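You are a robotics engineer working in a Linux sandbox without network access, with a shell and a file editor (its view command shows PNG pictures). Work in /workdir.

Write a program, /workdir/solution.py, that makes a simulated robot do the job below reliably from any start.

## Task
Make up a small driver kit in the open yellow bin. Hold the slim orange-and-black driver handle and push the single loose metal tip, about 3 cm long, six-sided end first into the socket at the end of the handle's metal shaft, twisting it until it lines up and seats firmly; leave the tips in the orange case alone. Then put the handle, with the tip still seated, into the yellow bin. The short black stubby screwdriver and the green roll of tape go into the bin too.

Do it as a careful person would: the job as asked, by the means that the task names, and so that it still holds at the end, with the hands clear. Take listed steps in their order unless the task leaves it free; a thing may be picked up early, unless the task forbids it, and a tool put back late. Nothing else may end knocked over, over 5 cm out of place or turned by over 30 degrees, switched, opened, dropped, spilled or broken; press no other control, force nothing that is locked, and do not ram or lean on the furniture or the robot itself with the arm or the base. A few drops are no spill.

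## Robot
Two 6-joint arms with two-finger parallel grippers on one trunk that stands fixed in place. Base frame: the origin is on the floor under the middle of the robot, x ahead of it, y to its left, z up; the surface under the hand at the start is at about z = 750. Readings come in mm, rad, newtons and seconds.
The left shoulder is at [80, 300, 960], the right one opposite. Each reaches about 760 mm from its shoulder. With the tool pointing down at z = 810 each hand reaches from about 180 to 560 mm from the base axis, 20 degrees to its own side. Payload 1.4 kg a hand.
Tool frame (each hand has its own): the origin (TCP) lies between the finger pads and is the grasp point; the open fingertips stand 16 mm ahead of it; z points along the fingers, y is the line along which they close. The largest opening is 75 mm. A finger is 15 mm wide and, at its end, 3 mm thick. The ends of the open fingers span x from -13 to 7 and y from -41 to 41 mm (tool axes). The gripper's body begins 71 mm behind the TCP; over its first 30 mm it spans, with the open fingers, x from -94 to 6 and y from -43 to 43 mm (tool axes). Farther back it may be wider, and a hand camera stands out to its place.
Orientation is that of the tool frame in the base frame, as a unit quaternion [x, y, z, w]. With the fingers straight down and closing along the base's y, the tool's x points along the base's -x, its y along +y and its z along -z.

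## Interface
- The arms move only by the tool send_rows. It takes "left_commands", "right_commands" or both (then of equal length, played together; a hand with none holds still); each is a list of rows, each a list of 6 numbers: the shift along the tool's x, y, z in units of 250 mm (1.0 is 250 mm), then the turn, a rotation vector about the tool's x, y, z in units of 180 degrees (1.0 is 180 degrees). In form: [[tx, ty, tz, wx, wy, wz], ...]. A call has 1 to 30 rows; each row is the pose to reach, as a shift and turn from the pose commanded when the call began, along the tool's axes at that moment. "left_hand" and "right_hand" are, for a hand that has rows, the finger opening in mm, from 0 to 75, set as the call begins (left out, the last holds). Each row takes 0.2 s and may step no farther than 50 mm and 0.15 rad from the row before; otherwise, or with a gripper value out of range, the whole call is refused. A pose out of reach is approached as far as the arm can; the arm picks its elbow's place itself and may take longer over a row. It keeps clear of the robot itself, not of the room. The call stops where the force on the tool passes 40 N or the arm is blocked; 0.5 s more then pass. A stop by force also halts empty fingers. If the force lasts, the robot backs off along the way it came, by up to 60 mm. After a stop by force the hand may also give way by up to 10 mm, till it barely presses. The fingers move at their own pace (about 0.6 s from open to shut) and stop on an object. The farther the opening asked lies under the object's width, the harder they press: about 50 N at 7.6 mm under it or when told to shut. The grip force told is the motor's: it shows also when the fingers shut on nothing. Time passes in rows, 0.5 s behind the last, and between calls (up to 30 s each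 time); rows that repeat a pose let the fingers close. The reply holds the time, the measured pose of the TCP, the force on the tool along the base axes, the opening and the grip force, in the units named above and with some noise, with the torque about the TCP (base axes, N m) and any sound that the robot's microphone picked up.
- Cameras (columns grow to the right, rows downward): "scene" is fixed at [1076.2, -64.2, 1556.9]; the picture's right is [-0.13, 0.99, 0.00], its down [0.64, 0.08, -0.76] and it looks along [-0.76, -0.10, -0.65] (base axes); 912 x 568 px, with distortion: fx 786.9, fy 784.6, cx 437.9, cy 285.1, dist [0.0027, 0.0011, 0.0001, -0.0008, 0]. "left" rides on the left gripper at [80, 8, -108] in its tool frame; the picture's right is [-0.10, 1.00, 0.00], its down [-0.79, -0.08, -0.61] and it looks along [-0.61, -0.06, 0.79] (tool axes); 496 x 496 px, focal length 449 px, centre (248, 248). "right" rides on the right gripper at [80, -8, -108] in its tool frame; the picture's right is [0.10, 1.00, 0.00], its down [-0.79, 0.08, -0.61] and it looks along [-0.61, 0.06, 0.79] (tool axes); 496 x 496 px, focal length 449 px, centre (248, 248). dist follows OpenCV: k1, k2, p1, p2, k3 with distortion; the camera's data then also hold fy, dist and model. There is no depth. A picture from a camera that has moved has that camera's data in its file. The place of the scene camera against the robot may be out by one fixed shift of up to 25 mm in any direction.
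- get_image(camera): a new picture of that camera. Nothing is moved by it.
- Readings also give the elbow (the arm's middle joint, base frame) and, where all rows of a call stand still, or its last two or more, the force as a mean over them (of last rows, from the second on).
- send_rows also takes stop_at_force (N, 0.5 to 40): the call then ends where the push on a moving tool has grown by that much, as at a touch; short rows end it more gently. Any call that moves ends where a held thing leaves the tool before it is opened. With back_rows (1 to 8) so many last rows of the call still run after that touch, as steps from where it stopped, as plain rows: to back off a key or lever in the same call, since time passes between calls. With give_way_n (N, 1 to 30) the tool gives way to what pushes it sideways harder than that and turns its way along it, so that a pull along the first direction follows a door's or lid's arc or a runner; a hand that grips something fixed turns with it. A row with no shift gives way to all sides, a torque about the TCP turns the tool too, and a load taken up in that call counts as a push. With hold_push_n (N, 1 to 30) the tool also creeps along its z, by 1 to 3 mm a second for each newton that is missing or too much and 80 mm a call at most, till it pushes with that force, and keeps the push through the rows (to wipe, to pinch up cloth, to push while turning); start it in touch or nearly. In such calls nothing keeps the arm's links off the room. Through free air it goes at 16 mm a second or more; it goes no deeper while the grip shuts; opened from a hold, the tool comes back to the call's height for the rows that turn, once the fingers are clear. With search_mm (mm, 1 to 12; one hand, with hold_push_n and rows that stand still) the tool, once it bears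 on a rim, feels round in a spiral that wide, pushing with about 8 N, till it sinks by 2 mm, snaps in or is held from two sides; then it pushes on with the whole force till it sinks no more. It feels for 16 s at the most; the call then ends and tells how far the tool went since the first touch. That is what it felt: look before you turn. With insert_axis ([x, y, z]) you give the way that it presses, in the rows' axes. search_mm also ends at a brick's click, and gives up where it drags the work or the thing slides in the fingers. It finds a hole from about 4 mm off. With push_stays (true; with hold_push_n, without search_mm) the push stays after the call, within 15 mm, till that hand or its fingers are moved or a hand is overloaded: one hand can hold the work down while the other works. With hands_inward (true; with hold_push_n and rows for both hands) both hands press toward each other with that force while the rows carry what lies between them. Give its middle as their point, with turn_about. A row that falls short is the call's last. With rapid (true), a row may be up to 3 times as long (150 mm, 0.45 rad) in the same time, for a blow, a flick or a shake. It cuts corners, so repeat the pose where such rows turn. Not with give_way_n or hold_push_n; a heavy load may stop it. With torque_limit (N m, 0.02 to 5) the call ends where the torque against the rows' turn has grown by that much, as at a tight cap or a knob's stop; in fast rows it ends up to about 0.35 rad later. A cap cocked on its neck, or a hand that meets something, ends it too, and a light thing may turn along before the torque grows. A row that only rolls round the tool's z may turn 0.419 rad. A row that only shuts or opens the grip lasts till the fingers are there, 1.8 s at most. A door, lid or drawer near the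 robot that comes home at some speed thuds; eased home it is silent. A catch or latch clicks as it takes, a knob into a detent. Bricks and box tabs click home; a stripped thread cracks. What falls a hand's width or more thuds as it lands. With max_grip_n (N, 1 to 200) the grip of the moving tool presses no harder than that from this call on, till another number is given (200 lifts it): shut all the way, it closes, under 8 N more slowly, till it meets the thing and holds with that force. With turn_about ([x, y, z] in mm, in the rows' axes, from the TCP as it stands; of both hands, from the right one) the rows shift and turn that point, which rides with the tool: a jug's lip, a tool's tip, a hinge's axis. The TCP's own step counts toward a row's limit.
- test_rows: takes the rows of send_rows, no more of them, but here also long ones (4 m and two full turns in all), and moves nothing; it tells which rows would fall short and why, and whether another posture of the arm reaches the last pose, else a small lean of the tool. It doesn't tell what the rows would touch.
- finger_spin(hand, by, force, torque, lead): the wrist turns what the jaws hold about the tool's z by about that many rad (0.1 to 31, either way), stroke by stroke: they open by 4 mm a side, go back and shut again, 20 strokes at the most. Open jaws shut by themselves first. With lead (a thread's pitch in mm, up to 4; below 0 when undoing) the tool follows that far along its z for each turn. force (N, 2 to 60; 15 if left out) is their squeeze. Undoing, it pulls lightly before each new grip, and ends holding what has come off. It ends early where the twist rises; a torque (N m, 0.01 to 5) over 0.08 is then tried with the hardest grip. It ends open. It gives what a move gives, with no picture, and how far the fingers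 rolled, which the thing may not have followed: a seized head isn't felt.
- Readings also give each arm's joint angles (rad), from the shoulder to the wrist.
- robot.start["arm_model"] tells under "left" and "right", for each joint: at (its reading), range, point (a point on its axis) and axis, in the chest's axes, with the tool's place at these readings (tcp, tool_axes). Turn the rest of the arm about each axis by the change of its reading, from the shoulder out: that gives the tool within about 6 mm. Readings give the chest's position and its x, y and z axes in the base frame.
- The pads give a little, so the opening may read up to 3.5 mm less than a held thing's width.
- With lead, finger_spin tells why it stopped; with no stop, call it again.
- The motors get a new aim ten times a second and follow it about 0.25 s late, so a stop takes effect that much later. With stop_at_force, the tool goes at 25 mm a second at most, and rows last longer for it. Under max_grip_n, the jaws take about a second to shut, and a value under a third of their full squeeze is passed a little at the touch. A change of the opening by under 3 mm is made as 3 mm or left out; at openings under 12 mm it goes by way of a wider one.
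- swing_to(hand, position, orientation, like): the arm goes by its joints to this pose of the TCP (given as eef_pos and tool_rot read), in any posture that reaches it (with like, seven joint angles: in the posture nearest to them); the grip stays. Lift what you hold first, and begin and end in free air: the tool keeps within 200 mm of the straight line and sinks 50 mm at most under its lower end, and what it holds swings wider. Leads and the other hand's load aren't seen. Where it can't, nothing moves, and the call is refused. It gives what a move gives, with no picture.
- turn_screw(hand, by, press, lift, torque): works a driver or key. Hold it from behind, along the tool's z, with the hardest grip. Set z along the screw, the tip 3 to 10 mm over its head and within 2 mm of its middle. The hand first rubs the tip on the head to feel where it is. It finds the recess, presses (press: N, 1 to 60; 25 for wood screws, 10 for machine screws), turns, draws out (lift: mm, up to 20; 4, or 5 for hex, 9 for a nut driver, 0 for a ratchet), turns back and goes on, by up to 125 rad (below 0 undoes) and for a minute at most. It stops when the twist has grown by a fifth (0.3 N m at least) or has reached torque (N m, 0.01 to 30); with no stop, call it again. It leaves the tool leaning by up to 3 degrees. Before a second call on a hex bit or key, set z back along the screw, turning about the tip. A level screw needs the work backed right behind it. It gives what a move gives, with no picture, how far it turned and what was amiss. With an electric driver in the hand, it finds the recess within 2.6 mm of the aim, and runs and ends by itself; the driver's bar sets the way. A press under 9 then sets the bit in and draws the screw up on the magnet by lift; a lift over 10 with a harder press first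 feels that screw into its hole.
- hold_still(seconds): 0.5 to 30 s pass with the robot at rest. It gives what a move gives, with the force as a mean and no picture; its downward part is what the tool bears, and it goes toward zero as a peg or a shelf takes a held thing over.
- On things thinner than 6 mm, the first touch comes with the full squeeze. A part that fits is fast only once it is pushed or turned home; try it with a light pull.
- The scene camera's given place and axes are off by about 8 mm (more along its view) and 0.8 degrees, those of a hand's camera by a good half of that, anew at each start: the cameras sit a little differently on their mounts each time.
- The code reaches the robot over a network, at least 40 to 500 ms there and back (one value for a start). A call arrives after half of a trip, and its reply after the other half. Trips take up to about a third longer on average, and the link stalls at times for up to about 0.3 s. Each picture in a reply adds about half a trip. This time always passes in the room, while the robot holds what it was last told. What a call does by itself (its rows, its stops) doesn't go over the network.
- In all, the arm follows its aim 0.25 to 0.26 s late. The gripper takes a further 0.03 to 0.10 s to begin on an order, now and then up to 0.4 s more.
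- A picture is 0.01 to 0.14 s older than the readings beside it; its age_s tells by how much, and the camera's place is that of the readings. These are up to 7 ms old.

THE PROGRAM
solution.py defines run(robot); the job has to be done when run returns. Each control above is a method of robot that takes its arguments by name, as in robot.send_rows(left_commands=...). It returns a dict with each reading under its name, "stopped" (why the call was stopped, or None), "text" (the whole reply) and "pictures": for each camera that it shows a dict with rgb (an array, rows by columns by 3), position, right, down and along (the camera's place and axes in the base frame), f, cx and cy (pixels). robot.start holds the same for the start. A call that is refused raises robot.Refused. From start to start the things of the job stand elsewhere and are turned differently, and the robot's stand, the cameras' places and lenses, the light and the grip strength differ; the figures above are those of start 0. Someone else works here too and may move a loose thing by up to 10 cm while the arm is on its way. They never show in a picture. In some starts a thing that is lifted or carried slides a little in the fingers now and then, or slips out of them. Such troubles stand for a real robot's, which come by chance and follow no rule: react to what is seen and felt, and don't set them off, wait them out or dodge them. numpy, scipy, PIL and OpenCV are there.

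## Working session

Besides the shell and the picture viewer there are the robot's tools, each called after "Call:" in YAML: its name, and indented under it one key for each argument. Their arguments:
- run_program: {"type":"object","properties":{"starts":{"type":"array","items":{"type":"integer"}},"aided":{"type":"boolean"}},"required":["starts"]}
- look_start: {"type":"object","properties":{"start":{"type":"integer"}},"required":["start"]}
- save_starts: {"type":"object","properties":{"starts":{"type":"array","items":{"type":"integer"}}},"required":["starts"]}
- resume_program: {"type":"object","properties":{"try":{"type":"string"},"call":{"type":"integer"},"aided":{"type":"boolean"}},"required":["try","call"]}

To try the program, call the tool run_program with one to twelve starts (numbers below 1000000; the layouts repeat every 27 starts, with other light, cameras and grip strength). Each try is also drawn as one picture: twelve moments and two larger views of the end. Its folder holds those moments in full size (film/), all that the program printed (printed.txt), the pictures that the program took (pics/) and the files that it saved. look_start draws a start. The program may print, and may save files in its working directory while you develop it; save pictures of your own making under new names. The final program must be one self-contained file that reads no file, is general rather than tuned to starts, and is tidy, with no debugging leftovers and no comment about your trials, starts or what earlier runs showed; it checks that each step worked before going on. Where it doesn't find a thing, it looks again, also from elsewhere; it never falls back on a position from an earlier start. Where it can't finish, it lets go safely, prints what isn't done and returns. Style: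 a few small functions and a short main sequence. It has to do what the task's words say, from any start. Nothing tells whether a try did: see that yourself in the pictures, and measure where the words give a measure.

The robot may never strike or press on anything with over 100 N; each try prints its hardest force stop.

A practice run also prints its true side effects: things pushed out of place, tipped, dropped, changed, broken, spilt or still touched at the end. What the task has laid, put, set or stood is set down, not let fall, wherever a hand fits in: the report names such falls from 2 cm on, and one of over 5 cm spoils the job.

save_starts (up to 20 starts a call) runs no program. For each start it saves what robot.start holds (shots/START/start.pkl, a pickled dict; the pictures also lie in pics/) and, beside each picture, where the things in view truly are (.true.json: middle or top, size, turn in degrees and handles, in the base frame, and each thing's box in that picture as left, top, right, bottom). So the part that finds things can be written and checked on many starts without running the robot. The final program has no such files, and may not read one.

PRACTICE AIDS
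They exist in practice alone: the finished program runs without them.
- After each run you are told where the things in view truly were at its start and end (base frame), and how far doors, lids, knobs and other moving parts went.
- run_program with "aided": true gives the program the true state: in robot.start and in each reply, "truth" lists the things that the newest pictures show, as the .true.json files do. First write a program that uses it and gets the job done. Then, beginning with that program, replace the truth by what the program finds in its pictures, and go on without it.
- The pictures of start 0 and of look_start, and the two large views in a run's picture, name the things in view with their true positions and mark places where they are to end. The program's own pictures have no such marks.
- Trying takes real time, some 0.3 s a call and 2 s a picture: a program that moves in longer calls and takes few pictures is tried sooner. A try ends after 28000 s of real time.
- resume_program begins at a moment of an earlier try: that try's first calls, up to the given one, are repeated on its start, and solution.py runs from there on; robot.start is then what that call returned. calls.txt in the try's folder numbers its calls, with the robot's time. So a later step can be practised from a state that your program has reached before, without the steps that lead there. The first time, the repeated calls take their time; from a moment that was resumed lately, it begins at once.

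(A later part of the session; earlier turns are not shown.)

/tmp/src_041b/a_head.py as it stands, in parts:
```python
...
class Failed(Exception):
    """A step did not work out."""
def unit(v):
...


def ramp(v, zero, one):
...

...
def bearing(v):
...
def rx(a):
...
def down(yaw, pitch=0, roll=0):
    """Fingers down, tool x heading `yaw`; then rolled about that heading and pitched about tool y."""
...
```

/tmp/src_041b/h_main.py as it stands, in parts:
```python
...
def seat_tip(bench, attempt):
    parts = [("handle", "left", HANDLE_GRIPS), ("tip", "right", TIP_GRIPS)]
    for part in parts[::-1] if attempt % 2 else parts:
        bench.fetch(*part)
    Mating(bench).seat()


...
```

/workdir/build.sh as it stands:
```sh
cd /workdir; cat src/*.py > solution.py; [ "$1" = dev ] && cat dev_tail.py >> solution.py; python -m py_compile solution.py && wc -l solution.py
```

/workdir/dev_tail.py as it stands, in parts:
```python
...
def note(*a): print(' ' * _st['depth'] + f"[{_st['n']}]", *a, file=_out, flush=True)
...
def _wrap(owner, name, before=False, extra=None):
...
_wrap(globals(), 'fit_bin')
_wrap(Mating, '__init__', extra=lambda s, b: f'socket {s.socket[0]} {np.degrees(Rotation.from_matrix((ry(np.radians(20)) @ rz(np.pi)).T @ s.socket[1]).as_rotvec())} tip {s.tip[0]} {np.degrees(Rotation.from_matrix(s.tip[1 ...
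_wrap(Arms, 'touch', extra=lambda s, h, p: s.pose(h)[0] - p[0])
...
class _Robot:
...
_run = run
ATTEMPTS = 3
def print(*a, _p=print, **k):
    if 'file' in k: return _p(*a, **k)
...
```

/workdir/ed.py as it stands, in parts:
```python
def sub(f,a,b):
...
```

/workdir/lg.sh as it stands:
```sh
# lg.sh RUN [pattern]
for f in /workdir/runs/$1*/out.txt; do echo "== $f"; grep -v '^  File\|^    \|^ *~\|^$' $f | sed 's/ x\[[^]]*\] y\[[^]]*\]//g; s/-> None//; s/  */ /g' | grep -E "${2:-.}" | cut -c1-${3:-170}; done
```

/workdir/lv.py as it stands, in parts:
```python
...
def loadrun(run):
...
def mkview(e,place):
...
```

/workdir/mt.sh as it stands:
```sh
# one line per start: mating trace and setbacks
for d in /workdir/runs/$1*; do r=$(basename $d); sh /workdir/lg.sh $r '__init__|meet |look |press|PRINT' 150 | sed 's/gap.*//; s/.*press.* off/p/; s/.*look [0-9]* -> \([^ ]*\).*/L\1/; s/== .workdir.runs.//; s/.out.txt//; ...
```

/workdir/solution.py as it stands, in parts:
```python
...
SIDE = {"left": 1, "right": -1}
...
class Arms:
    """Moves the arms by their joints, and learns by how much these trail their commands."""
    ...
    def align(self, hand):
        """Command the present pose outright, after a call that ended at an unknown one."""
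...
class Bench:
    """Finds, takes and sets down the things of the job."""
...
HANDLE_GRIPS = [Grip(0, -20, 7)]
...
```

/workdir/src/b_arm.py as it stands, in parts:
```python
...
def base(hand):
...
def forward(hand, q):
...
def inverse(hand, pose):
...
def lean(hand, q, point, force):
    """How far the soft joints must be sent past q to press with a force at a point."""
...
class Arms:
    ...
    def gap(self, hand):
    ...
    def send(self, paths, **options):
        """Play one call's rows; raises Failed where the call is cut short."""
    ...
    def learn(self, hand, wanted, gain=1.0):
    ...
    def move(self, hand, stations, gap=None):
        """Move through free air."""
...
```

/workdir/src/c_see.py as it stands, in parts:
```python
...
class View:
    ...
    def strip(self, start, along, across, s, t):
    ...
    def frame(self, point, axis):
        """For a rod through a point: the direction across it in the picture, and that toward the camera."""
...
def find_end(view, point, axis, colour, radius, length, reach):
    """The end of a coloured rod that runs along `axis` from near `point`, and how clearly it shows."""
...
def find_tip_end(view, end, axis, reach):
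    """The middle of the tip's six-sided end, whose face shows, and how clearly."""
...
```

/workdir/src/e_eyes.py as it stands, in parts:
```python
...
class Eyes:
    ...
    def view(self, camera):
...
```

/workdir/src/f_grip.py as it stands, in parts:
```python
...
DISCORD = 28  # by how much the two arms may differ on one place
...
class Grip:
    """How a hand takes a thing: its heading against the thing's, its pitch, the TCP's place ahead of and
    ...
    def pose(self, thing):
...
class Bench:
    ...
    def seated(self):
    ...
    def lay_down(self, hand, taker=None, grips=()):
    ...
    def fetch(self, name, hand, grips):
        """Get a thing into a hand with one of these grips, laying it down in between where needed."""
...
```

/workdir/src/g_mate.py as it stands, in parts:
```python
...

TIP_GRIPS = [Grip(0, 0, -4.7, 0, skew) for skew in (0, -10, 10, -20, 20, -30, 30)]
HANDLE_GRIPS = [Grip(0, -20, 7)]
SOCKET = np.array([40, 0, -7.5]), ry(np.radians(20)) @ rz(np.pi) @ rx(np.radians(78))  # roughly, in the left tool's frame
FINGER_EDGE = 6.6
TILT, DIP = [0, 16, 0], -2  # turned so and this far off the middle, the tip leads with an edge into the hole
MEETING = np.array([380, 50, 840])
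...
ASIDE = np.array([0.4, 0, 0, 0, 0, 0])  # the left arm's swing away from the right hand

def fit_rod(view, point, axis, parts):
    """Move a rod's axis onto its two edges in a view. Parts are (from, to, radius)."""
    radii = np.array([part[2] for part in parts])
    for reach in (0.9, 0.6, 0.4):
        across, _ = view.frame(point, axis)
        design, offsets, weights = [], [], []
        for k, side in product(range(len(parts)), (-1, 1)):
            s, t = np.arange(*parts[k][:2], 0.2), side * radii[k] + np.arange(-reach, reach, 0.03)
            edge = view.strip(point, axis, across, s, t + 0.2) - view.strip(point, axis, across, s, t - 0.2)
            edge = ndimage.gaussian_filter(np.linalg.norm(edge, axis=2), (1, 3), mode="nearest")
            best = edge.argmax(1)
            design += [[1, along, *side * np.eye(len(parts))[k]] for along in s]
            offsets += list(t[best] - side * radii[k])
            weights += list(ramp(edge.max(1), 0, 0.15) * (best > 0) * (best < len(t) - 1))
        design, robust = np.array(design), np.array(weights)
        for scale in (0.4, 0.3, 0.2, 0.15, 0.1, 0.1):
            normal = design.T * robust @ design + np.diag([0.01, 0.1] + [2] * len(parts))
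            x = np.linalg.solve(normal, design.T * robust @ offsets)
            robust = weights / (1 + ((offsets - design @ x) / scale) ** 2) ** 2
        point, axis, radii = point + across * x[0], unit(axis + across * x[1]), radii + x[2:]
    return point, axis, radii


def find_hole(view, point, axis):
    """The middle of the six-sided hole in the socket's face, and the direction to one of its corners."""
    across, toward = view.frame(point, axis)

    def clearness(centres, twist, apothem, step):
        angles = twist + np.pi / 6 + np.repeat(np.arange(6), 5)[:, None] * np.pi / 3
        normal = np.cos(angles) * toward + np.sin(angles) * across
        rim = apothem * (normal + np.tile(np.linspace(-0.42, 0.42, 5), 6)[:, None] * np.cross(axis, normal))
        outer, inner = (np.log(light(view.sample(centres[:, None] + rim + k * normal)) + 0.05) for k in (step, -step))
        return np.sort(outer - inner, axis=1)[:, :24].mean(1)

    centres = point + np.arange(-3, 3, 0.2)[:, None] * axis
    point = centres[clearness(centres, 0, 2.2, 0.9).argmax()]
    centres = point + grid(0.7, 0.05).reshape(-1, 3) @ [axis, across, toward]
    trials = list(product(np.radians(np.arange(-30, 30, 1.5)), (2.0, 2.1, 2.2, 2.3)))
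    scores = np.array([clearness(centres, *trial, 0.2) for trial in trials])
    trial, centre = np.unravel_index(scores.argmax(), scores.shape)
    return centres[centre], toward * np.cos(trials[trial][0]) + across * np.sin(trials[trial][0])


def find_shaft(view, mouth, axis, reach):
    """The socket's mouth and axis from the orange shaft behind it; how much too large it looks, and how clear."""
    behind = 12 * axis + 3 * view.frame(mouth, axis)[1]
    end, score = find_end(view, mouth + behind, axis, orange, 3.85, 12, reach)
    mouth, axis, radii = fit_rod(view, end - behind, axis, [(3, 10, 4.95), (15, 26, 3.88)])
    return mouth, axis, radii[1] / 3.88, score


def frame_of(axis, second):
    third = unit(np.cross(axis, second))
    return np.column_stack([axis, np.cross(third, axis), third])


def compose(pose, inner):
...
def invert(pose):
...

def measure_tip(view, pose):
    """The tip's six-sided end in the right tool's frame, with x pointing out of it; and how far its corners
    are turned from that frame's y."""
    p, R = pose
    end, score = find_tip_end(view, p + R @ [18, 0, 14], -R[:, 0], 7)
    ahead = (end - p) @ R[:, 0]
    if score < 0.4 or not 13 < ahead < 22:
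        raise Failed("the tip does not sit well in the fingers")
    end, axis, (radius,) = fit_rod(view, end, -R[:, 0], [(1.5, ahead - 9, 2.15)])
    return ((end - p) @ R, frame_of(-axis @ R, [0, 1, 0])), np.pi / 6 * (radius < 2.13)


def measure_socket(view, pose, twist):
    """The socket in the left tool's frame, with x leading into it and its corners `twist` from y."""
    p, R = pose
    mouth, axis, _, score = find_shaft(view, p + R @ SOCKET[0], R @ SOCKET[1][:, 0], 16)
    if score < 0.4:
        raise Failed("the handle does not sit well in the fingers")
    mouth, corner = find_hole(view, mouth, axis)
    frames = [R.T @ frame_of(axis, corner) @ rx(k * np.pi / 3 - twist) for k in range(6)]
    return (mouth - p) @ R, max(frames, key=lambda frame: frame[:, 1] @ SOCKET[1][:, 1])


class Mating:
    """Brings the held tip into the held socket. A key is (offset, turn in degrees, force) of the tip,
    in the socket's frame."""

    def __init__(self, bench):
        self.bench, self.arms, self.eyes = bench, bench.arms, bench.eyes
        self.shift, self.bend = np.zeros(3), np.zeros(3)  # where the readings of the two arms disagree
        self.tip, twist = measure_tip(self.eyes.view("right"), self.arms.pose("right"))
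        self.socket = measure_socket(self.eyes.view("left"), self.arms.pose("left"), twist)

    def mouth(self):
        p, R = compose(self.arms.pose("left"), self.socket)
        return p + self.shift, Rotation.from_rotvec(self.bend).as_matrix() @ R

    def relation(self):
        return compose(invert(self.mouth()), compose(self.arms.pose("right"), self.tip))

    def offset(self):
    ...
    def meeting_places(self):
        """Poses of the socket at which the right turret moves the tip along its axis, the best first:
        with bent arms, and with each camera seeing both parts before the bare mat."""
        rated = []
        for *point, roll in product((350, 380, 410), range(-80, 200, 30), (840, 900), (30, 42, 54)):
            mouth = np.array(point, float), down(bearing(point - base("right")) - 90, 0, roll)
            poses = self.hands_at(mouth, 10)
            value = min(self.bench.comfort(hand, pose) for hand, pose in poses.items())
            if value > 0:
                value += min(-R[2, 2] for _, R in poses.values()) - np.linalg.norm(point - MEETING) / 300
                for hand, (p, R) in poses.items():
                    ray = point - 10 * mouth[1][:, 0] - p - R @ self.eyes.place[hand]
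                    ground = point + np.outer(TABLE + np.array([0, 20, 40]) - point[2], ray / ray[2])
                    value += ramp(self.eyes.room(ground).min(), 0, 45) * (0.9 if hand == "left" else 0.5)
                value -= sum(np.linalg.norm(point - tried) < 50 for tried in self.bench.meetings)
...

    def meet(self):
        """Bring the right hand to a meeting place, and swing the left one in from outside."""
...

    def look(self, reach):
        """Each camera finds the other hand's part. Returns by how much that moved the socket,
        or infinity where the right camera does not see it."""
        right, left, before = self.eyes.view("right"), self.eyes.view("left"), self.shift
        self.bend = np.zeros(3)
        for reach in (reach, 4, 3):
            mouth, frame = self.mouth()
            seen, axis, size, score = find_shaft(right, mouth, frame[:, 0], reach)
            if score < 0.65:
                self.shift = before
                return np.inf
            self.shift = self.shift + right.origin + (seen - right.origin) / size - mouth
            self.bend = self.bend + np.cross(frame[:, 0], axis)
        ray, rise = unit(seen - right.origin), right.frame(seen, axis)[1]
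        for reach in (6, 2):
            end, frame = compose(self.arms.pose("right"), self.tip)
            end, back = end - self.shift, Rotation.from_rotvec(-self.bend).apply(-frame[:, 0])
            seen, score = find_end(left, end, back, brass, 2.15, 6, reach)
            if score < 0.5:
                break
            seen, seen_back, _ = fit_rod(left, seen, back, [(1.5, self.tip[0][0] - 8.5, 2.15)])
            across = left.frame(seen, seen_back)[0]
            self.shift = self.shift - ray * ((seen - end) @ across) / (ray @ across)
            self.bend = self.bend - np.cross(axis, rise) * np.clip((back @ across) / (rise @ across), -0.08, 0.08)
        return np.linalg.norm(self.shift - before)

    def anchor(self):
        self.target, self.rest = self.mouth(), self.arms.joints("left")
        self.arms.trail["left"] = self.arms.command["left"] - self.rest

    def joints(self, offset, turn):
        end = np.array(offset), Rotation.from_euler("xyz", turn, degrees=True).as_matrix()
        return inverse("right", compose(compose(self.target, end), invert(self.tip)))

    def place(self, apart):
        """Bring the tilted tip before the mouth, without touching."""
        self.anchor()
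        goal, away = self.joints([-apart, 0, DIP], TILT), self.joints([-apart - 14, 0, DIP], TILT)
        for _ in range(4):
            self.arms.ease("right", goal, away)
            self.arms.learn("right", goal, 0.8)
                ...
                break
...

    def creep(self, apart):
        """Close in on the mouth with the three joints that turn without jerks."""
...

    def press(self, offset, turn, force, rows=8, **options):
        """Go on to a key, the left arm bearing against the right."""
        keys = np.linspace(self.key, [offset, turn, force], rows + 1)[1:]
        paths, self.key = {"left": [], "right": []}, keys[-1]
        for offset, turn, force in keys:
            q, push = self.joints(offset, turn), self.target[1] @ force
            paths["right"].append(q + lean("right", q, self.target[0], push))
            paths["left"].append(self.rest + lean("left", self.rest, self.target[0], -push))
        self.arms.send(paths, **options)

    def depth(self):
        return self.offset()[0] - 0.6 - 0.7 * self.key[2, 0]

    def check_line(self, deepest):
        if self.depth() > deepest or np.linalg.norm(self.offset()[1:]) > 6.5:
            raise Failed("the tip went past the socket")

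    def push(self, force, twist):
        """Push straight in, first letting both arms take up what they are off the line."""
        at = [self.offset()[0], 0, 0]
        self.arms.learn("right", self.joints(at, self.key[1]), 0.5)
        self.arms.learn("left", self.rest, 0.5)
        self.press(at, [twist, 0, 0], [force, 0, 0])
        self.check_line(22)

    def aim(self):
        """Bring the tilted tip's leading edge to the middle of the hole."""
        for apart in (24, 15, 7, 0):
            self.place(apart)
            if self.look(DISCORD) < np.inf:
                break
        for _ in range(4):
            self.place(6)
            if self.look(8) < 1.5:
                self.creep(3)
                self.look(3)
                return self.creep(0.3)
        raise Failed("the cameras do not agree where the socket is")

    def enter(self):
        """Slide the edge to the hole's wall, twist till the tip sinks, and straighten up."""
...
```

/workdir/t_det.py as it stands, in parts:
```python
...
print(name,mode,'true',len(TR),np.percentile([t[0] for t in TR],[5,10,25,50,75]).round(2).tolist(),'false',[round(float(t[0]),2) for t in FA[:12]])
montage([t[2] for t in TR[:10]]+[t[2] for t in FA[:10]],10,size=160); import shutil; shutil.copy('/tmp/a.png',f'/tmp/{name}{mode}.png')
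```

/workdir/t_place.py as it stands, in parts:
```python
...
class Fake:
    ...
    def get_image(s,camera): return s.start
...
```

```bash
cd /workdir; sh mt.sh 051 1100; sh mt.sh 050 700
```

```text
051_start89 [58] socket [43.9 -0.5 -9. ] [91. -0.6 -0.5] tip [17.2 0.1 14. ] [ 0. -0. -0.1] [70] meet [410.8 39.3 842.6] L10.35 L1.85 L0.64 L0.69 p [ 1.2 -0.5 -3.1] p [4. 0.3 2.3] p [6.3 0.5 3. ] p [9.3 1. 1.6] p [12.8 1.8 2.4] p [16.9 2.1 1.9] p [19. 2.6 1.1] p [13.2 1.5 1.6] p [18.5 1.4 -0. ] p [11.6 -3.8 -1.2] p [13.6 -9.1 -3.6] p [13.3 -6.2 -4.6] p [44.5 -9.8 -4.3] !! Setback: the tip went past the socket. !! Setback: the tip was not found. !! Setback: the tip was not found. !! Not done: the handle is not in the bin. !! Setback: the fingers came down on top of something at the tape. !! Not done: the tip is not seated in the handle. 

051_start93 [73] socket [46.2 -0.1 -9.8] [62. -0. -0.] tip [19. -0.1 14. ] [ 0. -0.1 -1.3] [84] meet [412.3 68.8 843.6] L17.15 L2.71 L1.19 L1.34 p [ 2.4 0.1 -0.8] p [4.5 0.1 0.6] p [ 4.3 -0.4 0.5] p [ 7.4 -0.7 -2. ] p [11.9 0.1 -1.9] p [16.5 0.4 -1.8] SNAP 

051_start94 [55] socket [41.4 -0.1 -8. ] [60.9 -0.1 -0.2] tip [17. 0.5 14. ] [0. 0. 0.5] [66] meet [408.5 41.2 838.8] Linf L4.52 L1.53 L1.09 L0.59 p [ 0.9 -0.1 -1.4] p [ 3.3 -0.6 0.1] p [ 4.2 -0.2 0.1] p [ 6.9 0.2 -0.6] p [10.2 -0.1 -0.7] p [15.3 0.3 -1. ] SNAP 

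051_start95 [62] socket [43. 0.4 -8.5] [87.2 0.3 0.3] tip [17.6 0.1 14. ] [0. 0. 0.5] [74] meet [409.8 37.8 841.4] Linf L4.35 L0.47 L1.53 p [ 1.3 -1.1 -2.9] p [ 2.2 -4.3 1.5] p [ 2.8 -3.1 7.7] !! Setback: the tip went past the socket. [113] socket [42.9 0.3 -8.5] [90.1 0.3 0.2] tip [17.8 0.1 14. ] [0. 0. 0.2] [123] meet [413.1 100.3 842.7] Linf L5.46 L2.00 L0.89 L1.01 p [ 0.9 0.1 -1.6] p [ 1.6 -2.1 6.5] !! Setback: the tip went past the socket. [251] socket [45.8 0.3 -9.6] [57.2 0.3 0.4] tip [18. 0.1 14. ] [ 0. -0. -0.1] [261] meet [409.2 40.5 891.1] Linf L3.35 L0.48 L1.88 p [ 1.8 0.9 -2.7] p [4.3 0.3 1.9] p [6.5 0.1 1.8] p [9.1 2. 0.7] p [15.7 1.1 2. ] p [18. 2.3 1.7] SNAP !! Setback: the stubby cannot be reached. 

051_start96 [65] socket [42.1 0.4 -8.2] [87.3 0.3 0.2] tip [18.2 0. 14. ] [ 0. -0.1 -1.5] [78] meet [413.3 39.9 841.7] Linf Linf L15.61 L2.43 L0.23 L0.90 p [ 1. -0.1 -1.3] p [ 2.9 -1.7 0.5] p [ 1.8 -0.5 0.1] p [ 2.1 -2. 2.8] p [ 2.7 0.9 -2.4] p [ 3.5 -4. 4.9] p [ 3.1 2.1 -5.6] !! Setback: the tip did not enter the socket. [123] socket [ 48. -0.1 -10.4] [103.3 0.1 0. ] tip [19.8 -0.5 14. ] [ 0. -0.2 -2.7] [133] meet [381.2 -19.8 841.1] Linf Linf Linf L23.77 L1.83 L1.61 L0.30 L0.51 p [-1. 1.3 -1.7] p [0. 0.4 3.4] p [-0.9 1.7 3.6] p [4.8 0.4 7. ] p [4.7 1.4 5.2] p [7.2 2.2 1.9] p [6.9 2.7 1.7] p [6.8 3. 2.4] p [7.7 3. 3.2] p [9.3 2. 3.5] p [6.9 2.5 3. ] p [7.6 2.3 2.9] p [9.2 2.2 3.3] !! Setback: the tip did not snap in. [269] socket [42.9 0. -8.5] [59.8 0.1 0.1] tip [16.8 0. 14. ] [ 0. -0. -0.5] [279] meet [354.6 40.8 844. ] Linf Linf L14.55 L1.43 L0.47 p [ 0.3 -0.1 -1.5] ['snap', 'pop'] p [ 2.2 -0.8 1. ] ['snap', 'pop'] p [ 2.8 -0.8 1. ] ['snap', 'pop'] p [ 3. -1.8 3.6] ['snap', 'pop'] p [ 3.3 0.4 -1.8] ['snap', 'pop'] p [ 3.3 -2.3 5.8] ['snap', 'pop'] p [ 3.1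 0.4 -4.9] ['snap', 'pop'

051_start98 !! Setback: a move was cut short: out of reach. [81] socket [45.6 0.1 -9.5] [59.7 0.1 0.1] tip [16.6 0.3 14. ] [ 0. -0.1 -1.2] [92] meet [411.7 39.7 843.6] L9.53 L5.50 L1.14 L0.63 p [ 0.3 0. -2.3] p [ 4.4 -0.4 1.3] p [ 7.4 -1. 1.3] p [ 7.6 -0.6 -0.4] p [ 9.6 -0.4 -0.1] p [11.2 0.3 0.1] p [13.9 0.6 -0.4] p [ 7.2 -0.7 -0.1] p [16.1 0.2 0.1] p [ 8. -1.3 -2.5] p [12. -2.9 -5.4] p [11.6 -1.1 -5.5] p [18.1 -0.7 -5.5] p [21.8 -0.3 -4.9] SNAP 

050_start60 [64] socket [45. 0.1 -9.3] [58.7 0.1 0.1] tip [19. 0.1 14. ] [ 0. -0. -0.6] [75] meet [412.4 40.4 841.2] Linf L3.22 L0.88 L2.31 p [ 1.6 -0.7 -3.8] p [ 4. -0.3 0. ] p [ 4.3 -1.2 -1.5] p [ 7.2 -1.5 -2.5] p [10.5 -1.4 -3.1] p [16.9 -0.4 -3.7] SNAP 

050_start64 [73] socket [ 47.1 -0.2 -10.1] [87.2 -0.1 -0.1] tip [16.8 0.3 14. ] [0. 0. 0.4] [85] meet [378.8 69.4 841. ] L28 L4.20 L0.68 L0.25 p [ 1.3 0.5 -1.6] p [ 3.9 -0.1 1.2] p [ 5.1 -1.1 1.1] p [ 9.6 -1.4 0.1] p [14.8 -1.4 -0.1] p [16.8 -1.3 0.3] p [19. 0.1 -0.7] p [12.9 -1. 0. ] p [17.3 -1.7 -0.5] p [10.1 -0.6 -1.2] p [13.3 -0.5 -3.8] p [12.9 -1.7 -3.8] p [19.4 -1.1 -4.2] SNAP !! Setback: a move was cut short: stopped in row 17 (right hand): the held thing left the tool; the commanded pose is now the measured one. 

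050_start73 [69] socket [ 51.2 0.1 -11.6] [91. 0.2 0.2] tip [17.4 0.1 14. ] [0. 0. 0.4] [81] meet [381.6 39.1 841.3] L28 L2.29 L0.98 L0.62 p [ 1.1 -0.6 -1.9] p [3.7 0.4 1.3] p [ 4.9 -0.9 1.3] p [ 7.7 -1.1 -0.4] p [12.2 -1. 0.1] p [16.4 -0.6 -0.2] SNAP 

050_start89 [58] socket [46.5 -0.6 -9.9] [86.4 -0.7 -0.6] tip [18. 0.1 14. ] [ 0. -0. -0.3] [70] meet [411. 39.5 843.7] L3 L7.08 L0.84 L0.47 p [ 0.6 0.4 -2.4] p [2. 0.2 1.7] p [4.4 0.5 2.7] p [9.8 1.3 1.8] p [15.2 1.9 2.3] SNAP !! Setback: the tape cannot be reached. !! Setback: the tape cannot be reached. !! Setback: the tape cannot be reached. !! Not done: the tape is not in the bin. 

050_start92 [57] socket [46.5 -0.1 -9.9] [90.7 -0.3 -0.2] tip [18.2 0.4 14. ] [0. 0. 0.9] [68] meet [382.5 42.5 841.6] Linf L9.84 L0.91 L0.66 p [ 0.7 0.6 -1.5] p [3.3 0.7 0.6] p [4.4 0.2 0. ] p [ 7.8 -0.6 -0.5] p [12.5 -0.1 -1. ] p [16.9 0.4 -1.2] SNAP !! Setback: a move was cut short: stopped in row 10 (right hand): the held thing left the tool; the commanded pose is now the measured one. 

050_start93 [73] socket [ 51.2 -0.1 -11.6] [90.5 0. 0. ] tip [19.6 0.1 14. ] [ 0. -0.1 -1.7] [85] meet [382.5 38.8 841.4] L3 L3.28 L1.63 L2.48 L3.26 !! Setback: the cameras do not agree where the socket is. [110] socket [ 51.2 -0.1 -11.6] [90.7 0.2 0.1] tip [19.8 0.2 14. ] [ 0. -0.1 -1. ] [120] meet [378.1 41. 840.9] L3 L2.22 L0.39 L1.93 p [ 6.9 0.6 -1.7] p [16.2 -2.7 5.2] p [22.5 -7. 6.6] p [21.6 -3.2 0.4] p [46.9 -3.9 -0.8] p [92.5 -5.4 -6.4] p [169.2 -7. -18.2] p [39.7 -6.3 -4.5] p [39.6 -5.8 -4.7] p [24.8 -7. -6. ] p [27. -6.1 -5.9] p [26.9 -6.6 -5.9] p [59.2 0.3 0. ] p [115. -3.3 -5.4] p [198.5 2.5 -18.5] !! Setback: the tip did not snap in. [249] socket [ 48.2 -0.4 -10.5] [87.1 -0.2 -0
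```

```bash
cd /workdir; cat lv.py; cat /tmp/lk.py; ls runs | tail -20
```

```text
import sys,glob,pickle,re; sys.path.insert(0,'/workdir')
from view import *
for f in sorted(glob.glob('/workdir/src/*.py')): exec(open(f).read())
np.set_printoptions(precision=1,suppress=True,linewidth=200)
def loadrun(run):
    d=glob.glob(f'/workdir/runs/{run}*')[0]; L=pickle.load(open(d+'/log.pkl','rb')); e=open(d+'/out.txt').read().split('END')[-1]
    v=[np.array([float(x) for x in m.split(',')]) for m in re.findall(r'\[([^\]]*)\]',e)]; return L,{'left':v[0],'right':v[1]}
def mount(h):
    s=SIDE[h]; a=unit([-.6095,-.06*s,.7905]); r=unit(np.cross(a,[0,0,1.])); r=r*np.sign(r[1]); return np.c_[r,np.cross(a,r),a]
def pose(st,h): return np.array(st[h+'_eef_pos']),Rotation.from_quat(st[h+'_tool_rot']).as_matrix()
def mkview(e,place):
    n,h,pic,st,tr=e
    if h=='scene': return View(pic,np.array(pic['position']),camera_axes(pic))
    p,R=pose(st,h); v=View(pic,p+R@place[h],R@mount(h)); v.mask_fingers((p,R),st[h+'_finger_gap']); return v
if __name__=='__main__':
    L,place=loadrun(sys.argv[1]); a,b=int(sys.argv[2]),int(sys.argv[3]); ims=[]; mode=sys.argv[4] if len(sys.argv)>4 else ''
    for e in L:
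        if a<=e[0]<=b and e[1]!='geo':
            im=np.ascontiguousarray(e[2]['rgb'][...,::-1])
            if 'm' in mode: im[cv2.Canny((mkview(e,place).open*255).astype(np.uint8),50,100)>0]=(255,255,0)
            if 'z' in mode: im=crop(im,245,130,110,2)
            cv2.putText(im,f'{e[0]} {e[1]}',(3,18),0,.6,(0,0,255),2); ims.append(im)
    c=min(len(ims),5 if len(ims)>8 else 4); montage(ims,c,size=min(496,1600//c))
# replay look() offline on logged pictures
from lv import *
class A: pass
for d in sorted(glob.glob('runs/050*')):
    run=d[5:]; L,place=loadrun(run); print(run); m=Mating.__new__(Mating); m.shift=np.zeros(3); m.bend=np.zeros(3); last=-99
    for i,e in enumerate(L):
        if e[1]!='geo': continue
        st=L[i-1][3]; m.arms=A(); m.arms.pose=lambda h:pose(st,h); m.eyes=A(); m.eyes.view=lambda h:mkview(L[i-2] if h=='right' else L[i-1],place)
        m.tip=compose(invert(pose(st,'right')),e[2]['right'][1]); m.socket=compose(invert(pose(st,'left')),e[2]['left'][0])
        first=e[0]-last>16; last=e[0]
        if first: m.shift=np.zeros(3)
        r=m.look(28 if first else 8); old=e[2]['right'][0][0]-e[2]['left'][0][0]
        print('  ',e[0],f'{r:.1f}',m.shift,np.degrees(m.bend),'old',old,'off',m.offset())
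041_start73
043_start63
044_start63
045_start0
046_start63
047_start63
048_start63
049_start63
050_start60
050_start64
050_start73
050_start89
050_start92
050_start93
051_start89
051_start93
051_start94
051_start95
051_start96
051_start98
```

```bash
cd /workdir; cat > /tmp/fs.py <<'E'
from lv import *
rows=[]
for d in sorted(glob.glob('runs/05[01]*')):
    run=d[5:]; L,place=loadrun(run)
    for i,e in enumerate(L):
        if e[1]!='geo': continue
        v=mkview(L[i-2],place); m=e[2]['right'][0]
        p,ax,size,sc=find_shaft(v,m[0],m[1][:,0],3)
        if sc<0.65: continue
        ac=v.frame(p,ax)[0]
        o=fit_rod(v,p,ax,[(15,26,3.88)]); s=fit_rod(v,p,ax,[(3,10,4.95)]); b=fit_rod(v,p,ax,[(3,10,4.95),(15,26,3.88)])
        rows.append((run[2:],e[0],(o[0]-p)@ac,(s[0]+6*s[1]-p-6*ax)@ac,b[2][0]/b[2][1],size,sc,v.strip(p,ax,ac,np.arange(-6,34,.1),np.arange(-8,8,.1))))
A=np.array([r[2:7] for r in rows]); np.set_printoptions(precision=2); print(len(A),A.mean(0),A.std(0),A.min(0),A.max(0))
rows.sort(key=lambda r:-abs(r[2]))
ims=[]
for r in rows[:14]+rows[-2:]:
    im=(np.clip(r[7]/1.2,0,1)**.6*255).astype(np.uint8)[...,::-1].copy()
    for t,(a,b) in ((4.95,(3,10)),(3.88,(15,26))):
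        for sg in (-1,1):
            for s in (a,b): cv2.circle(im,(int(80+sg*t*10),int(60+s*10)),2,(0,255,0),-1)
    cv2.putText(im,f'{r[0][0]+r[0][-2:]} {r[1]} {r[2]:.1f}',(2,14),0,.45,(0,0,255),1); ims.append(im)
cv2.imwrite('/tmp/a.png',np.vstack([np.hstack(ims[:8]),np.hstack(ims[8:])]))
E
PYTHONPATH=$PYTHONPATH:. python /tmp/fs.py
```

```text
70 [0.15 0.02 1.29 0.99 0.88] [0.24 0.1  0.05 0.04 0.05] [-0.38 -0.06  1.15  0.87  0.75] [0.56 0.48 1.4  1.06 0.96]
```

View /tmp/a.png

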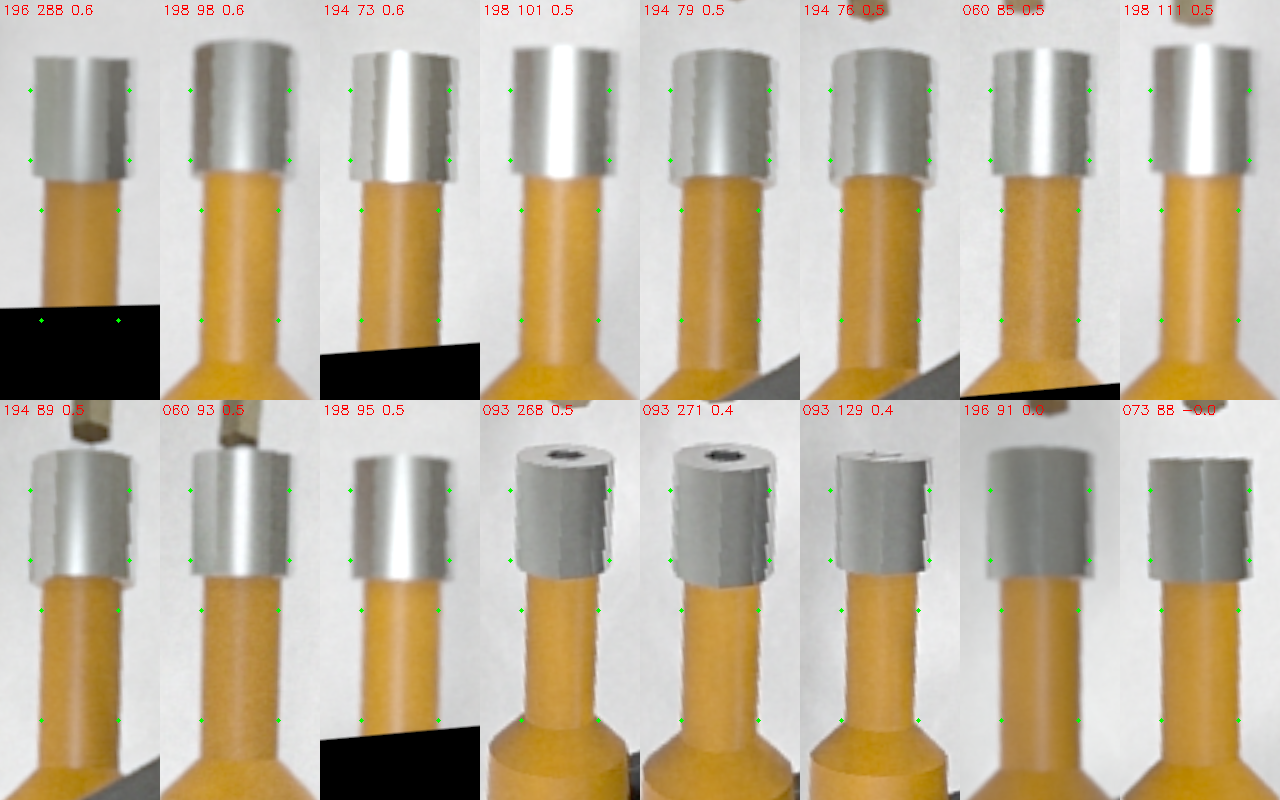

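```bash
cd /workdir; cp src/g_mate.py /tmp/g_mate_051.py; cat > /tmp/e.py <<'E'
s=open('src/g_mate.py').read()
a=s.index('def fit_rod'); b=s.index('def find_hole')
s=s[:a]+'''def fit_rod(view, point, axis, start, end, radius):
    """Move a rod's axis and radius onto its two edges in a view, between two distances from a point on it."""
    s = np.arange(start, end, 0.2)
    design = np.array([(1, along, side) for side in (-1, 1) for along in s])
    for reach in (0.9, 0.6, 0.4):
        across, t = view.frame(point, axis)[0], np.arange(-reach, reach, 0.03)
        outer, inner = (np.vstack([view.strip(point, axis, across, s, t + side * radius + step) for side in (-1, 1)])
                        for step in (0.2, -0.2))
        edge = ndimage.gaussian_filter(np.linalg.norm(outer - inner, axis=2), (1, 3), mode="nearest")
        best = edge.argmax(1)
        robust = weights = ramp(edge.max(1), 0, 0.15) * (best > 0) * (best < len(t) - 1)
        for scale in (0.4, 0.3, 0.2, 0.15, 0.1, 0.1):
            x = np.linalg.solve(design.T * robust @ design + np.diag([0.01, 0.1, 2]), design.T * robust @ t[best])
            robust = weights / (1 + ((t[best] - design @ x) / scale) ** 2) ** 2
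        point, axis, radius = point + across * x[0], unit(axis + across * x[1]), radius + x[2]
    return point, axis, radius


'''+s[b:]
a=s.index('def find_shaft'); b=s.index('def frame_of')
s=s[:a]+'''def find_socket(view, mouth, axis, reach):
    """The socket's mouth and axis, from the orange shaft behind it. The shaft's width tells how far away it is."""
    for reach in (reach, 4, 3):
        behind = 12 * axis + 3 * view.frame(mouth, axis)[1]
        end, score = find_end(view, mouth + behind, axis, orange, SHAFT, 12, reach)
        if score < 0.6:
            raise Failed("the socket is not to be seen")
        mouth, axis, radius = fit_rod(view, end - behind, axis, 14, 28, SHAFT)
        mouth = view.origin + (mouth - view.origin) * SHAFT / radius
    return mouth, axis


'''+s[b:]
a=s.index('def measure_tip'); b=s.index('    def relation')
s=s[:a]+'''def measure_tip(view, pose):
    """The tip's six-sided end in the right tool's frame, with x pointing out of it and z to a corner."""
    p, R = pose
    end, score = find_tip_end(view, p + R @ [19.5, 0, 14], -R[:, 0], 7)
    ahead = (end - p) @ R[:, 0]
    if score < 0.4 or not FINGER_EDGE + 11.2 < ahead < 22.5:
        return None
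    end, axis, radius = fit_rod(view, end, -R[:, 0], 1.5, ahead - 9, 2.15)
    held_by_corners = radius > 2.18
    return (end - p) @ R, frame_of(-axis @ R, [0, 1, 0]) @ rx(-np.pi / 6 * held_by_corners)


def measure_socket(view, pose, roughly):
    """The socket in the left tool's frame, with x leading into it and z to a corner."""
    p, R = pose
    mouth, axis = find_socket(view, p + R @ roughly[0], R @ roughly[1][:, 0], 16)
    mouth, corner = find_hole(view, mouth, axis)
    frames = [R.T @ frame_of(axis, corner) @ rx(np.radians(twist)) for twist in range(30, 360, 60)]
    return (mouth - p) @ R, max(frames, key=lambda frame: frame[:, 1] @ roughly[1][:, 1])


class Mating:
    """Brings the held tip into the held socket. A key is (offset, turn in degrees, force) of the tip,
    in the socket's frame."""

    def __init__(self, bench):
        self.bench, self.arms, self.eyes = bench, bench.arms, bench.eyes
        self.shift, self.bend = np.zeros(3), np.zeros(3)  # where the readings of the two arms disagree

    def measure(self):
        """See how both parts sit in the fingers. Returns whether the tip sticks out as far as it has to."""
        self.tip = measure_tip(self.eyes.view("right"), self.arms.pose("right"))
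        if self.tip:
            roughly = SOCKET[0], SOCKET[1] @ self.tip[1]
            self.socket = measure_socket(self.eyes.view("left"), self.arms.pose("left"), roughly)
        return self.tip is not None

    def mouth(self, hand=None):
        p, R = compose(hand or self.arms.pose("left"), self.socket)
        return p + self.shift, Rotation.from_rotvec(self.bend).as_matrix() @ R

'''+s[b:]
s=s.replace('''            mouth = np.array(point, float), down(bearing(point - base("right")) - 90, 0, roll)
''','''            upright = down(bearing(point - base("right")) - 90, 0, roll)
            mouth = np.array(point, float), upright @ self.tip[1]
''')
a=s.index('    def look(self'); b=s.index('    def place(self')
s=s[:a]+'''    def look(self, reach):
        """Each camera finds the other hand's part. Returns by how much that moved the socket."""
        right, left, before = self.eyes.view("right"), self.eyes.view("left"), self.shift
        self.bend = np.zeros(3)
        mouth, frame = self.mouth()
        seen, axis = find_socket(right, mouth, frame[:, 0], reach)
        self.shift, self.bend = self.shift + seen - mouth, np.cross(frame[:, 0], axis)
        ray, rise = unit(seen - right.origin), right.frame(seen, axis)[1]
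        for reach in (6, 2):
            end, frame = compose(self.arms.pose("right"), self.tip)
            end, back = end - self.shift, Rotation.from_rotvec(-self.bend).apply(-frame[:, 0])
            seen, score = find_end(left, end, back, brass, 2.15, 6, reach)
            if score < 0.5:
                break
            seen, seen_back, _ = fit_rod(left, seen, back, 1.5, (seen - end) @ -back + self.tip[0][0] - 8.5, 2.15)
            across = left.frame(seen, seen_back)[0]
            self.shift = self.shift - ray * ((seen - end) @ across) / (ray @ across)
            self.bend = self.bend - np.cross(axis, rise) * np.clip((back @ across) / (rise @ across), -0.08, 0.08)
        return np.linalg.norm(self.shift - before)

    def gauge(self):
        """How deep the tip is in, as the right camera sees the socket on the tip's line."""
        view, (mouth, frame), (end, tip) = self.eyes.view("right"), self.mouth(), compose(self.arms.pose("right"), self.tip)
        seen, axis = find_socket(view, mouth, frame[:, 0], 10)
        ray, (across, rise) = unit(seen - view.origin), view.frame(end, tip[:, 0])
        farther = (end - seen) @ rise / (ray @ rise)
        self.shift = self.shift + seen + farther * ray - mouth
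        if abs(farther) > 7 or abs((end - seen) @ across) > 2.5:
            raise Failed("the tip is beside the socket")
        return self.offset()[0]

    def anchor(self):
        self.rest = self.arms.joints("left")
        self.arms.trail["left"] = self.arms.command["left"] - self.rest

    def target(self):
        return self.mouth(forward("left", self.rest))

    def joints(self, offset, turn):
        end = np.array(offset), Rotation.from_euler("xyz", turn, degrees=True).as_matrix()
        return inverse("right", compose(compose(self.target(), end), invert(self.tip)))

'''+s[b:]
a=s.index('    def press(self')
s=s[:a]+'''    def press(self, offset, turn, force, rows=8, **options):
        """Go on to a key, the left arm bearing against the right."""
        keys, (mouth, frame) = np.linspace(self.key, [offset, turn, force], rows + 1)[1:], self.target()
        paths, self.key = {"left": [], "right": []}, keys[-1]
        for offset, turn, force in keys:
            q = self.joints(offset, turn)
            paths["right"].append(q + lean("right", q, mouth, frame @ force))
            paths["left"].append(self.rest + lean("left", self.rest, mouth, -frame @ force))
        self.arms.send(paths, **options)

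    def aim(self):
        """Bring the tilted tip's leading corner to the middle of the hole."""
        for apart in (24, 15, 7, 0):
            self.place(apart)
            with suppress(Failed):
                self.look(DISCORD)
                break
        for _ in range(5):
            self.place(6)
            if self.look(8) < 1.5:
                self.creep(3)
                self.look(3)
                return self.creep(0.3)
        raise Failed("the cameras do not agree where the socket is")

    def enter(self):
        """Slide the corner to the hole's wall, and twist till the tip sinks."""
        self.press([0, 0, DIP], self.key[1], [1, 0, 0], 4)
        self.press([0.5, 0, 0], self.key[1], [2, 0, 2])
        for twist, tilt in ((0, 7), (0, 4), (10, 6), (-10, 6)):
            self.look(6)
            if np.linalg.norm(self.offset()[1:]) > 2.5:
                break
            if self.offset()[0] > 1.6:
                return
            self.press([0.5, 0, 0], [twist, tilt, 0], [2, 0, 1.5])
        raise Failed("the tip did not enter the socket")

    def drive(self):
        """Push straight in till the tip snaps home, letting both arms take up what they are off the line."""
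        depth = self.offset()[0]
        for force in (2, 3, 4, 5, 6.5, 8):
            self.press([depth, 0, 0], [self.key[1, 0] / 2, 0, 0], [force, 0, 0])
            depth = self.gauge()
            if self.bench.seated():
                return depth
            self.arms.learn("right", self.joints([depth, 0, 0], self.key[1]), 0.4)
            self.arms.learn("left", self.rest, 0.4)
        raise Failed("the tip did not snap in")

    def let_go(self, depth):
        """Open the fingers round the tip without pulling at it."""
        self.press([depth + 1.3, 0, 0], self.key[1], [1, 0, 0])
        del self.bench.held["right"]
        self.press(*self.key, 3, right_hand=28)
        self.press([depth - 4, 0, 0], self.key[1], [0, 0, 0], 5)

    def withdraw(self):
        arms, (p, R) = self.arms, self.arms.pose("right")
        goals = {"left": self.rest, "right": inverse("right", (p - 32 * R[:, 0], R))}
        arms.send({hand: np.linspace(arms.aim(hand), goal, 9)[1:] for hand, goal in goals.items()})
        arms.move("left", [self.rest + ASIDE])

    def seat(self):
        self.meet()
        self.anchor()
        try:
            if not self.measure():
                raise Failed("the tip has slid in the fingers")
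            self.aim()
            self.enter()
            self.let_go(self.drive())
        finally:
            self.withdraw()

'''
s=s.replace("FINGER_EDGE = 6.6\n","FINGER_EDGE, SHAFT = 6.6, 3.88\n").replace("Grip(0, 0, -4.7, 0, skew)","Grip(0, 0, -6.8, 0, skew)").replace("leads with an edge","leads with a corner")
open('src/g_mate.py','w').write(s)
from ed import sub
sub('h_main.py','''    for part in parts[::-1] if attempt % 2 else parts:
        bench.fetch(*part)
    Mating(bench).seat()
''','''    mating = Mating(bench)
    for _ in range(4):
        for part in parts[::-1] if attempt % 2 else parts:
            bench.fetch(*part)
        if mating.measure():
            return mating.seat()
        bench.lay_down("right", "right", TIP_GRIPS)
    raise Failed("the tip does not sit well in the fingers")
''')
d=open('dev_tail.py').read()
d=d.replace("_wrap(Mating, '__init__', extra=lambda s, b: f'socket","_wrap(Mating, 'gauge', extra=lambda s: f'shift {s.shift} off {s.offset()}')\n_wrap(Mating, 'measure', extra=lambda s: s.tip and f'socket")
d=d.replace("ATTEMPTS = 3\n","")
open('dev_tail.py','w').write(d)
E
PYTHONPATH=$PYTHONPATH:. python /tmp/e.py
cat > mt.sh <<'E'
# one line per start: mating trace and setbacks
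for d in /workdir/runs/$1*; do r=$(basename $d); sh /workdir/lg.sh $r 'measure|meet |look |gauge|press|PRINT' 190 | sed 's/gap.*//; s/.*press.* off \[[^]]*\]/p/; s/.*look 6 -> \([^ ]*\).*off/l\1/; s/.*look [0-9]* -> \([^ ]*\).*/L\1/; s/.*gauge -> \([^ ]*\).*/g\1/; s/== .workdir.runs.//; s/.out.txt//; s/\[\]//; s/measure -> True socket//; s/.*PRINT/!!/; s/: the commanded pose.*//' | tr '\n' ' ' | sed "s/  */ /g; s/p \['snap'\] p.*\['snap'\]/SNAP/; s/\[ /[/g" | cut -c1-${2:-700}; echo; done
E
grep -n "meet \|__init__" runs/051_start9[56]/out.txt | cut -c1-80; grep END runs/051_start9[56]/out.txt
```

```text
runs/051_start95/out.txt:35:[62] __init__   -> None socket [43.   0.4 -8.5] [87.
runs/051_start95/out.txt:36:[74] meet  -> None [409.8  37.8 841.4] x[0.69, -0.72
runs/051_start95/out.txt:51:[113] __init__   -> None socket [42.9  0.3 -8.5] [90
runs/051_start95/out.txt:52:[123] meet  -> None [413.1 100.3 842.7] x[0.75, -0.6
runs/051_start95/out.txt:106:[251] __init__   -> None socket [45.8  0.3 -9.6] [5
runs/051_start95/out.txt:107:[261] meet  -> None [409.2  40.5 891.1] x[0.69, -0.
runs/051_start96/out.txt:35:[65] __init__   -> None socket [42.1  0.4 -8.2] [87.
runs/051_start96/out.txt:36:[78] meet  -> None [413.3  39.9 841.7] x[0.69, -0.72
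runs/051_start96/out.txt:59:[123] __init__   -> None socket [ 48.   -0.1 -10.4] 
runs/051_start96/out.txt:60:[133] meet  -> None [381.2 -19.8 841.1] x[0.66, -0.7
runs/051_start96/out.txt:126:[269] __init__   -> None socket [42.9  0.  -8.5] [5
runs/051_start96/out.txt:127:[279] meet  -> None [354.6  40.8 844. ] x[0.76, -0.
runs/051_start95/out.txt:[472] END {'left': array([  74.7,    8.5, -100.6]), 'right': array([ 77.4, -10. , -98.9])} 162
runs/051_start96/out.txt:[460] END {'left': array([  82.8,    6.5, -105.9]), 'right': array([  75. ,   -7.5, -100.2])} 125
```

```bash
cd /workdir; cat > exp2.py <<'E'

def setup(robot, left, right):
    robot.start = dict(robot.start); robot.start['pictures'] = {h: robot.r.get_image(camera=h)['pictures'][h] for h in SIDE}
    bench = Bench(robot)
    bench.eyes.place = {'left': np.array(left), 'right': np.array(right)}
    bench.held = {'left': ('handle', HANDLE_GRIPS[0]), 'right': ('tip', TIP_GRIPS[0])}
    for h in SIDE: bench.arms.align(h)
    return bench
_send = Arms.send
def run(robot):
    bench = setup(_Robot(robot), *CAMS); global FINGER_EDGE; FINGER_EDGE = 5
    m = Mating(bench); home = m.arms.joints('left'), m.arms.joints('right')
    try:
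        for k in range(TRIALS):
            m = Mating(bench); m.anchor()
            try:
                m.measure(); m.aim(); m.enter(); m.drive(); print('OK')
            except Failed as f: print('no', f)
            m.press([m.offset()[0] - 8, 0, 0], m.key[1], [0, 0, 0]); m.press([-25, 0, 0], m.key[1], [0, 0, 0]); m.arms.sounds.clear()
            m.arms.move('left', [home[0] + [0, 0, 0, 0, (-1) ** k * 0.1, 0]]); m.arms.move('right', [m.joints([-35, 0, 0], [0, 0, 0])])
    except Exception: note(traceback.format_exc()[-900:])
    note('END', _st['eyes'].place, round(time.process_time()))
    pickle.dump(_log, open('log.pkl', 'wb'))
E
(cat src/*.py dev_tail.py exp2.py; echo "CAMS = [74.7, 8.5, -100.6], [77.4, -10., -98.9]; TRIALS = 3") > solution.py; python -c "import solution"; cat build.sh
```

```text
cd /workdir; cat src/*.py > solution.py; [ "$1" = dev ] && cat dev_tail.py >> solution.py; python -m py_compile solution.py && wc -l solution.py
```

Call:
resume_program:
  try: "051_start95"
  call: 74

```text
start 95: the program ran to its end; ended at 268 s after 96 calls; force stops 0; side effects: bit is still touched; bit handle is still touched; picture: runs/052_start95/film.png
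truly, at the start (base frame, mm): bit handle middle [420.0, 100.0, 759.0], turned -90.0 degrees; parts bin middle [457.0, -328.0, 816.0], turned 91.0 degrees; insulating tape middle [315.0, 127.0, 759.0], turned 105.0 degrees; stubby screwdriver middle [445.0, 323.0, 766.0], turned -142.0 degrees; tweezers leg middle [552.0, 253.0, 754.0], turned to -0.0 degrees (shut 0.0, open 6.0); tweezers middle [558.0, 256.0, 754.0], turned 90.0 degrees; T10 star bit middle [380.0, -115.0, 752.0], turned -90.0 degrees; steel parts dish middle [630.0, 300.0, 759.0], turned 86.0 degrees; soldering iron plug middle [615.0, -470.0, 807.0], turned 90.0 degrees; modem card middle [778.0, 265.0, 754.0], turned 78.0 degrees; bench socket switch middle [615.0, -549.0, 789.0], turned to -14.0 degrees (shut -14.0, open 14.0); laptop speaker middle [783.0, 224.0, 756.0], turned 105.0 degrees; soldering iron cord middle [731.0, -277.0, 778.0]; bit case lid middle [815.0, 247.0, 753.0], turned to 180.0 degrees (shut 0.0, open 180.0); disc drive tray middle [733.0, -304.0, 764.0], slid to 0.0 (shut 0.0, open 95.0)
truly, at the end (base frame, mm): bit handle middle [430.0, 8.0, 834.0], turned -127.0 degrees; parts bin middle [457.0, -328.0, 816.0], turned 91.0 degrees; insulating tape middle [315.0, 127.0, 759.0], turned 105.0 degrees; stubby screwdriver middle [445.0, 323.0, 766.0], turned -142.0 degrees; T10 star bit middle [392.0, 47.0, 840.0], turned -144.0 degrees; tweezers middle [558.0, 256.0, 754.0], turned 90.0 degrees; tweezers leg middle [552.0, 253.0, 754.0], turned to -0.0 degrees (shut 0.0, open 6.0); laptop bottom shell middle [731.0, -17.0, 775.0], turned 90.0 degrees; laptop display middle [746.0, -31.0, 758.0], turned 90.0 degrees; steel parts dish middle [630.0, 300.0, 759.0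], turned 86.0 degrees; soldering iron cord middle [731.0, -277.0, 778.0]; display hinge rail middle [790.0, -215.0, 754.0], turned 177.0 degrees
truly, parts that move: tweezers leg turns from 0 (shut) to 6 (open) degrees: -0 at the start, -0 to -0 on the way, -0 at the end; bench socket switch turns from -14 (shut) to 14 (open) degrees: -14 at the start, -14 to -14 on the way, -14 at the end; bit case lid turns from 0 (shut) to 180 (open) degrees: 180 at the start, 180 to 180 on the way, 180 at the end; disc drive tray slides from 0 (shut) to 95 (open) mm: 0 at the start, 0 to 0 on the way, 0 at the end; disc drive eject button slides from 0 (shut) to 2 (open) mm: -0 at the start, -0 to -0 on the way, -0 at the end
OK
OK
```

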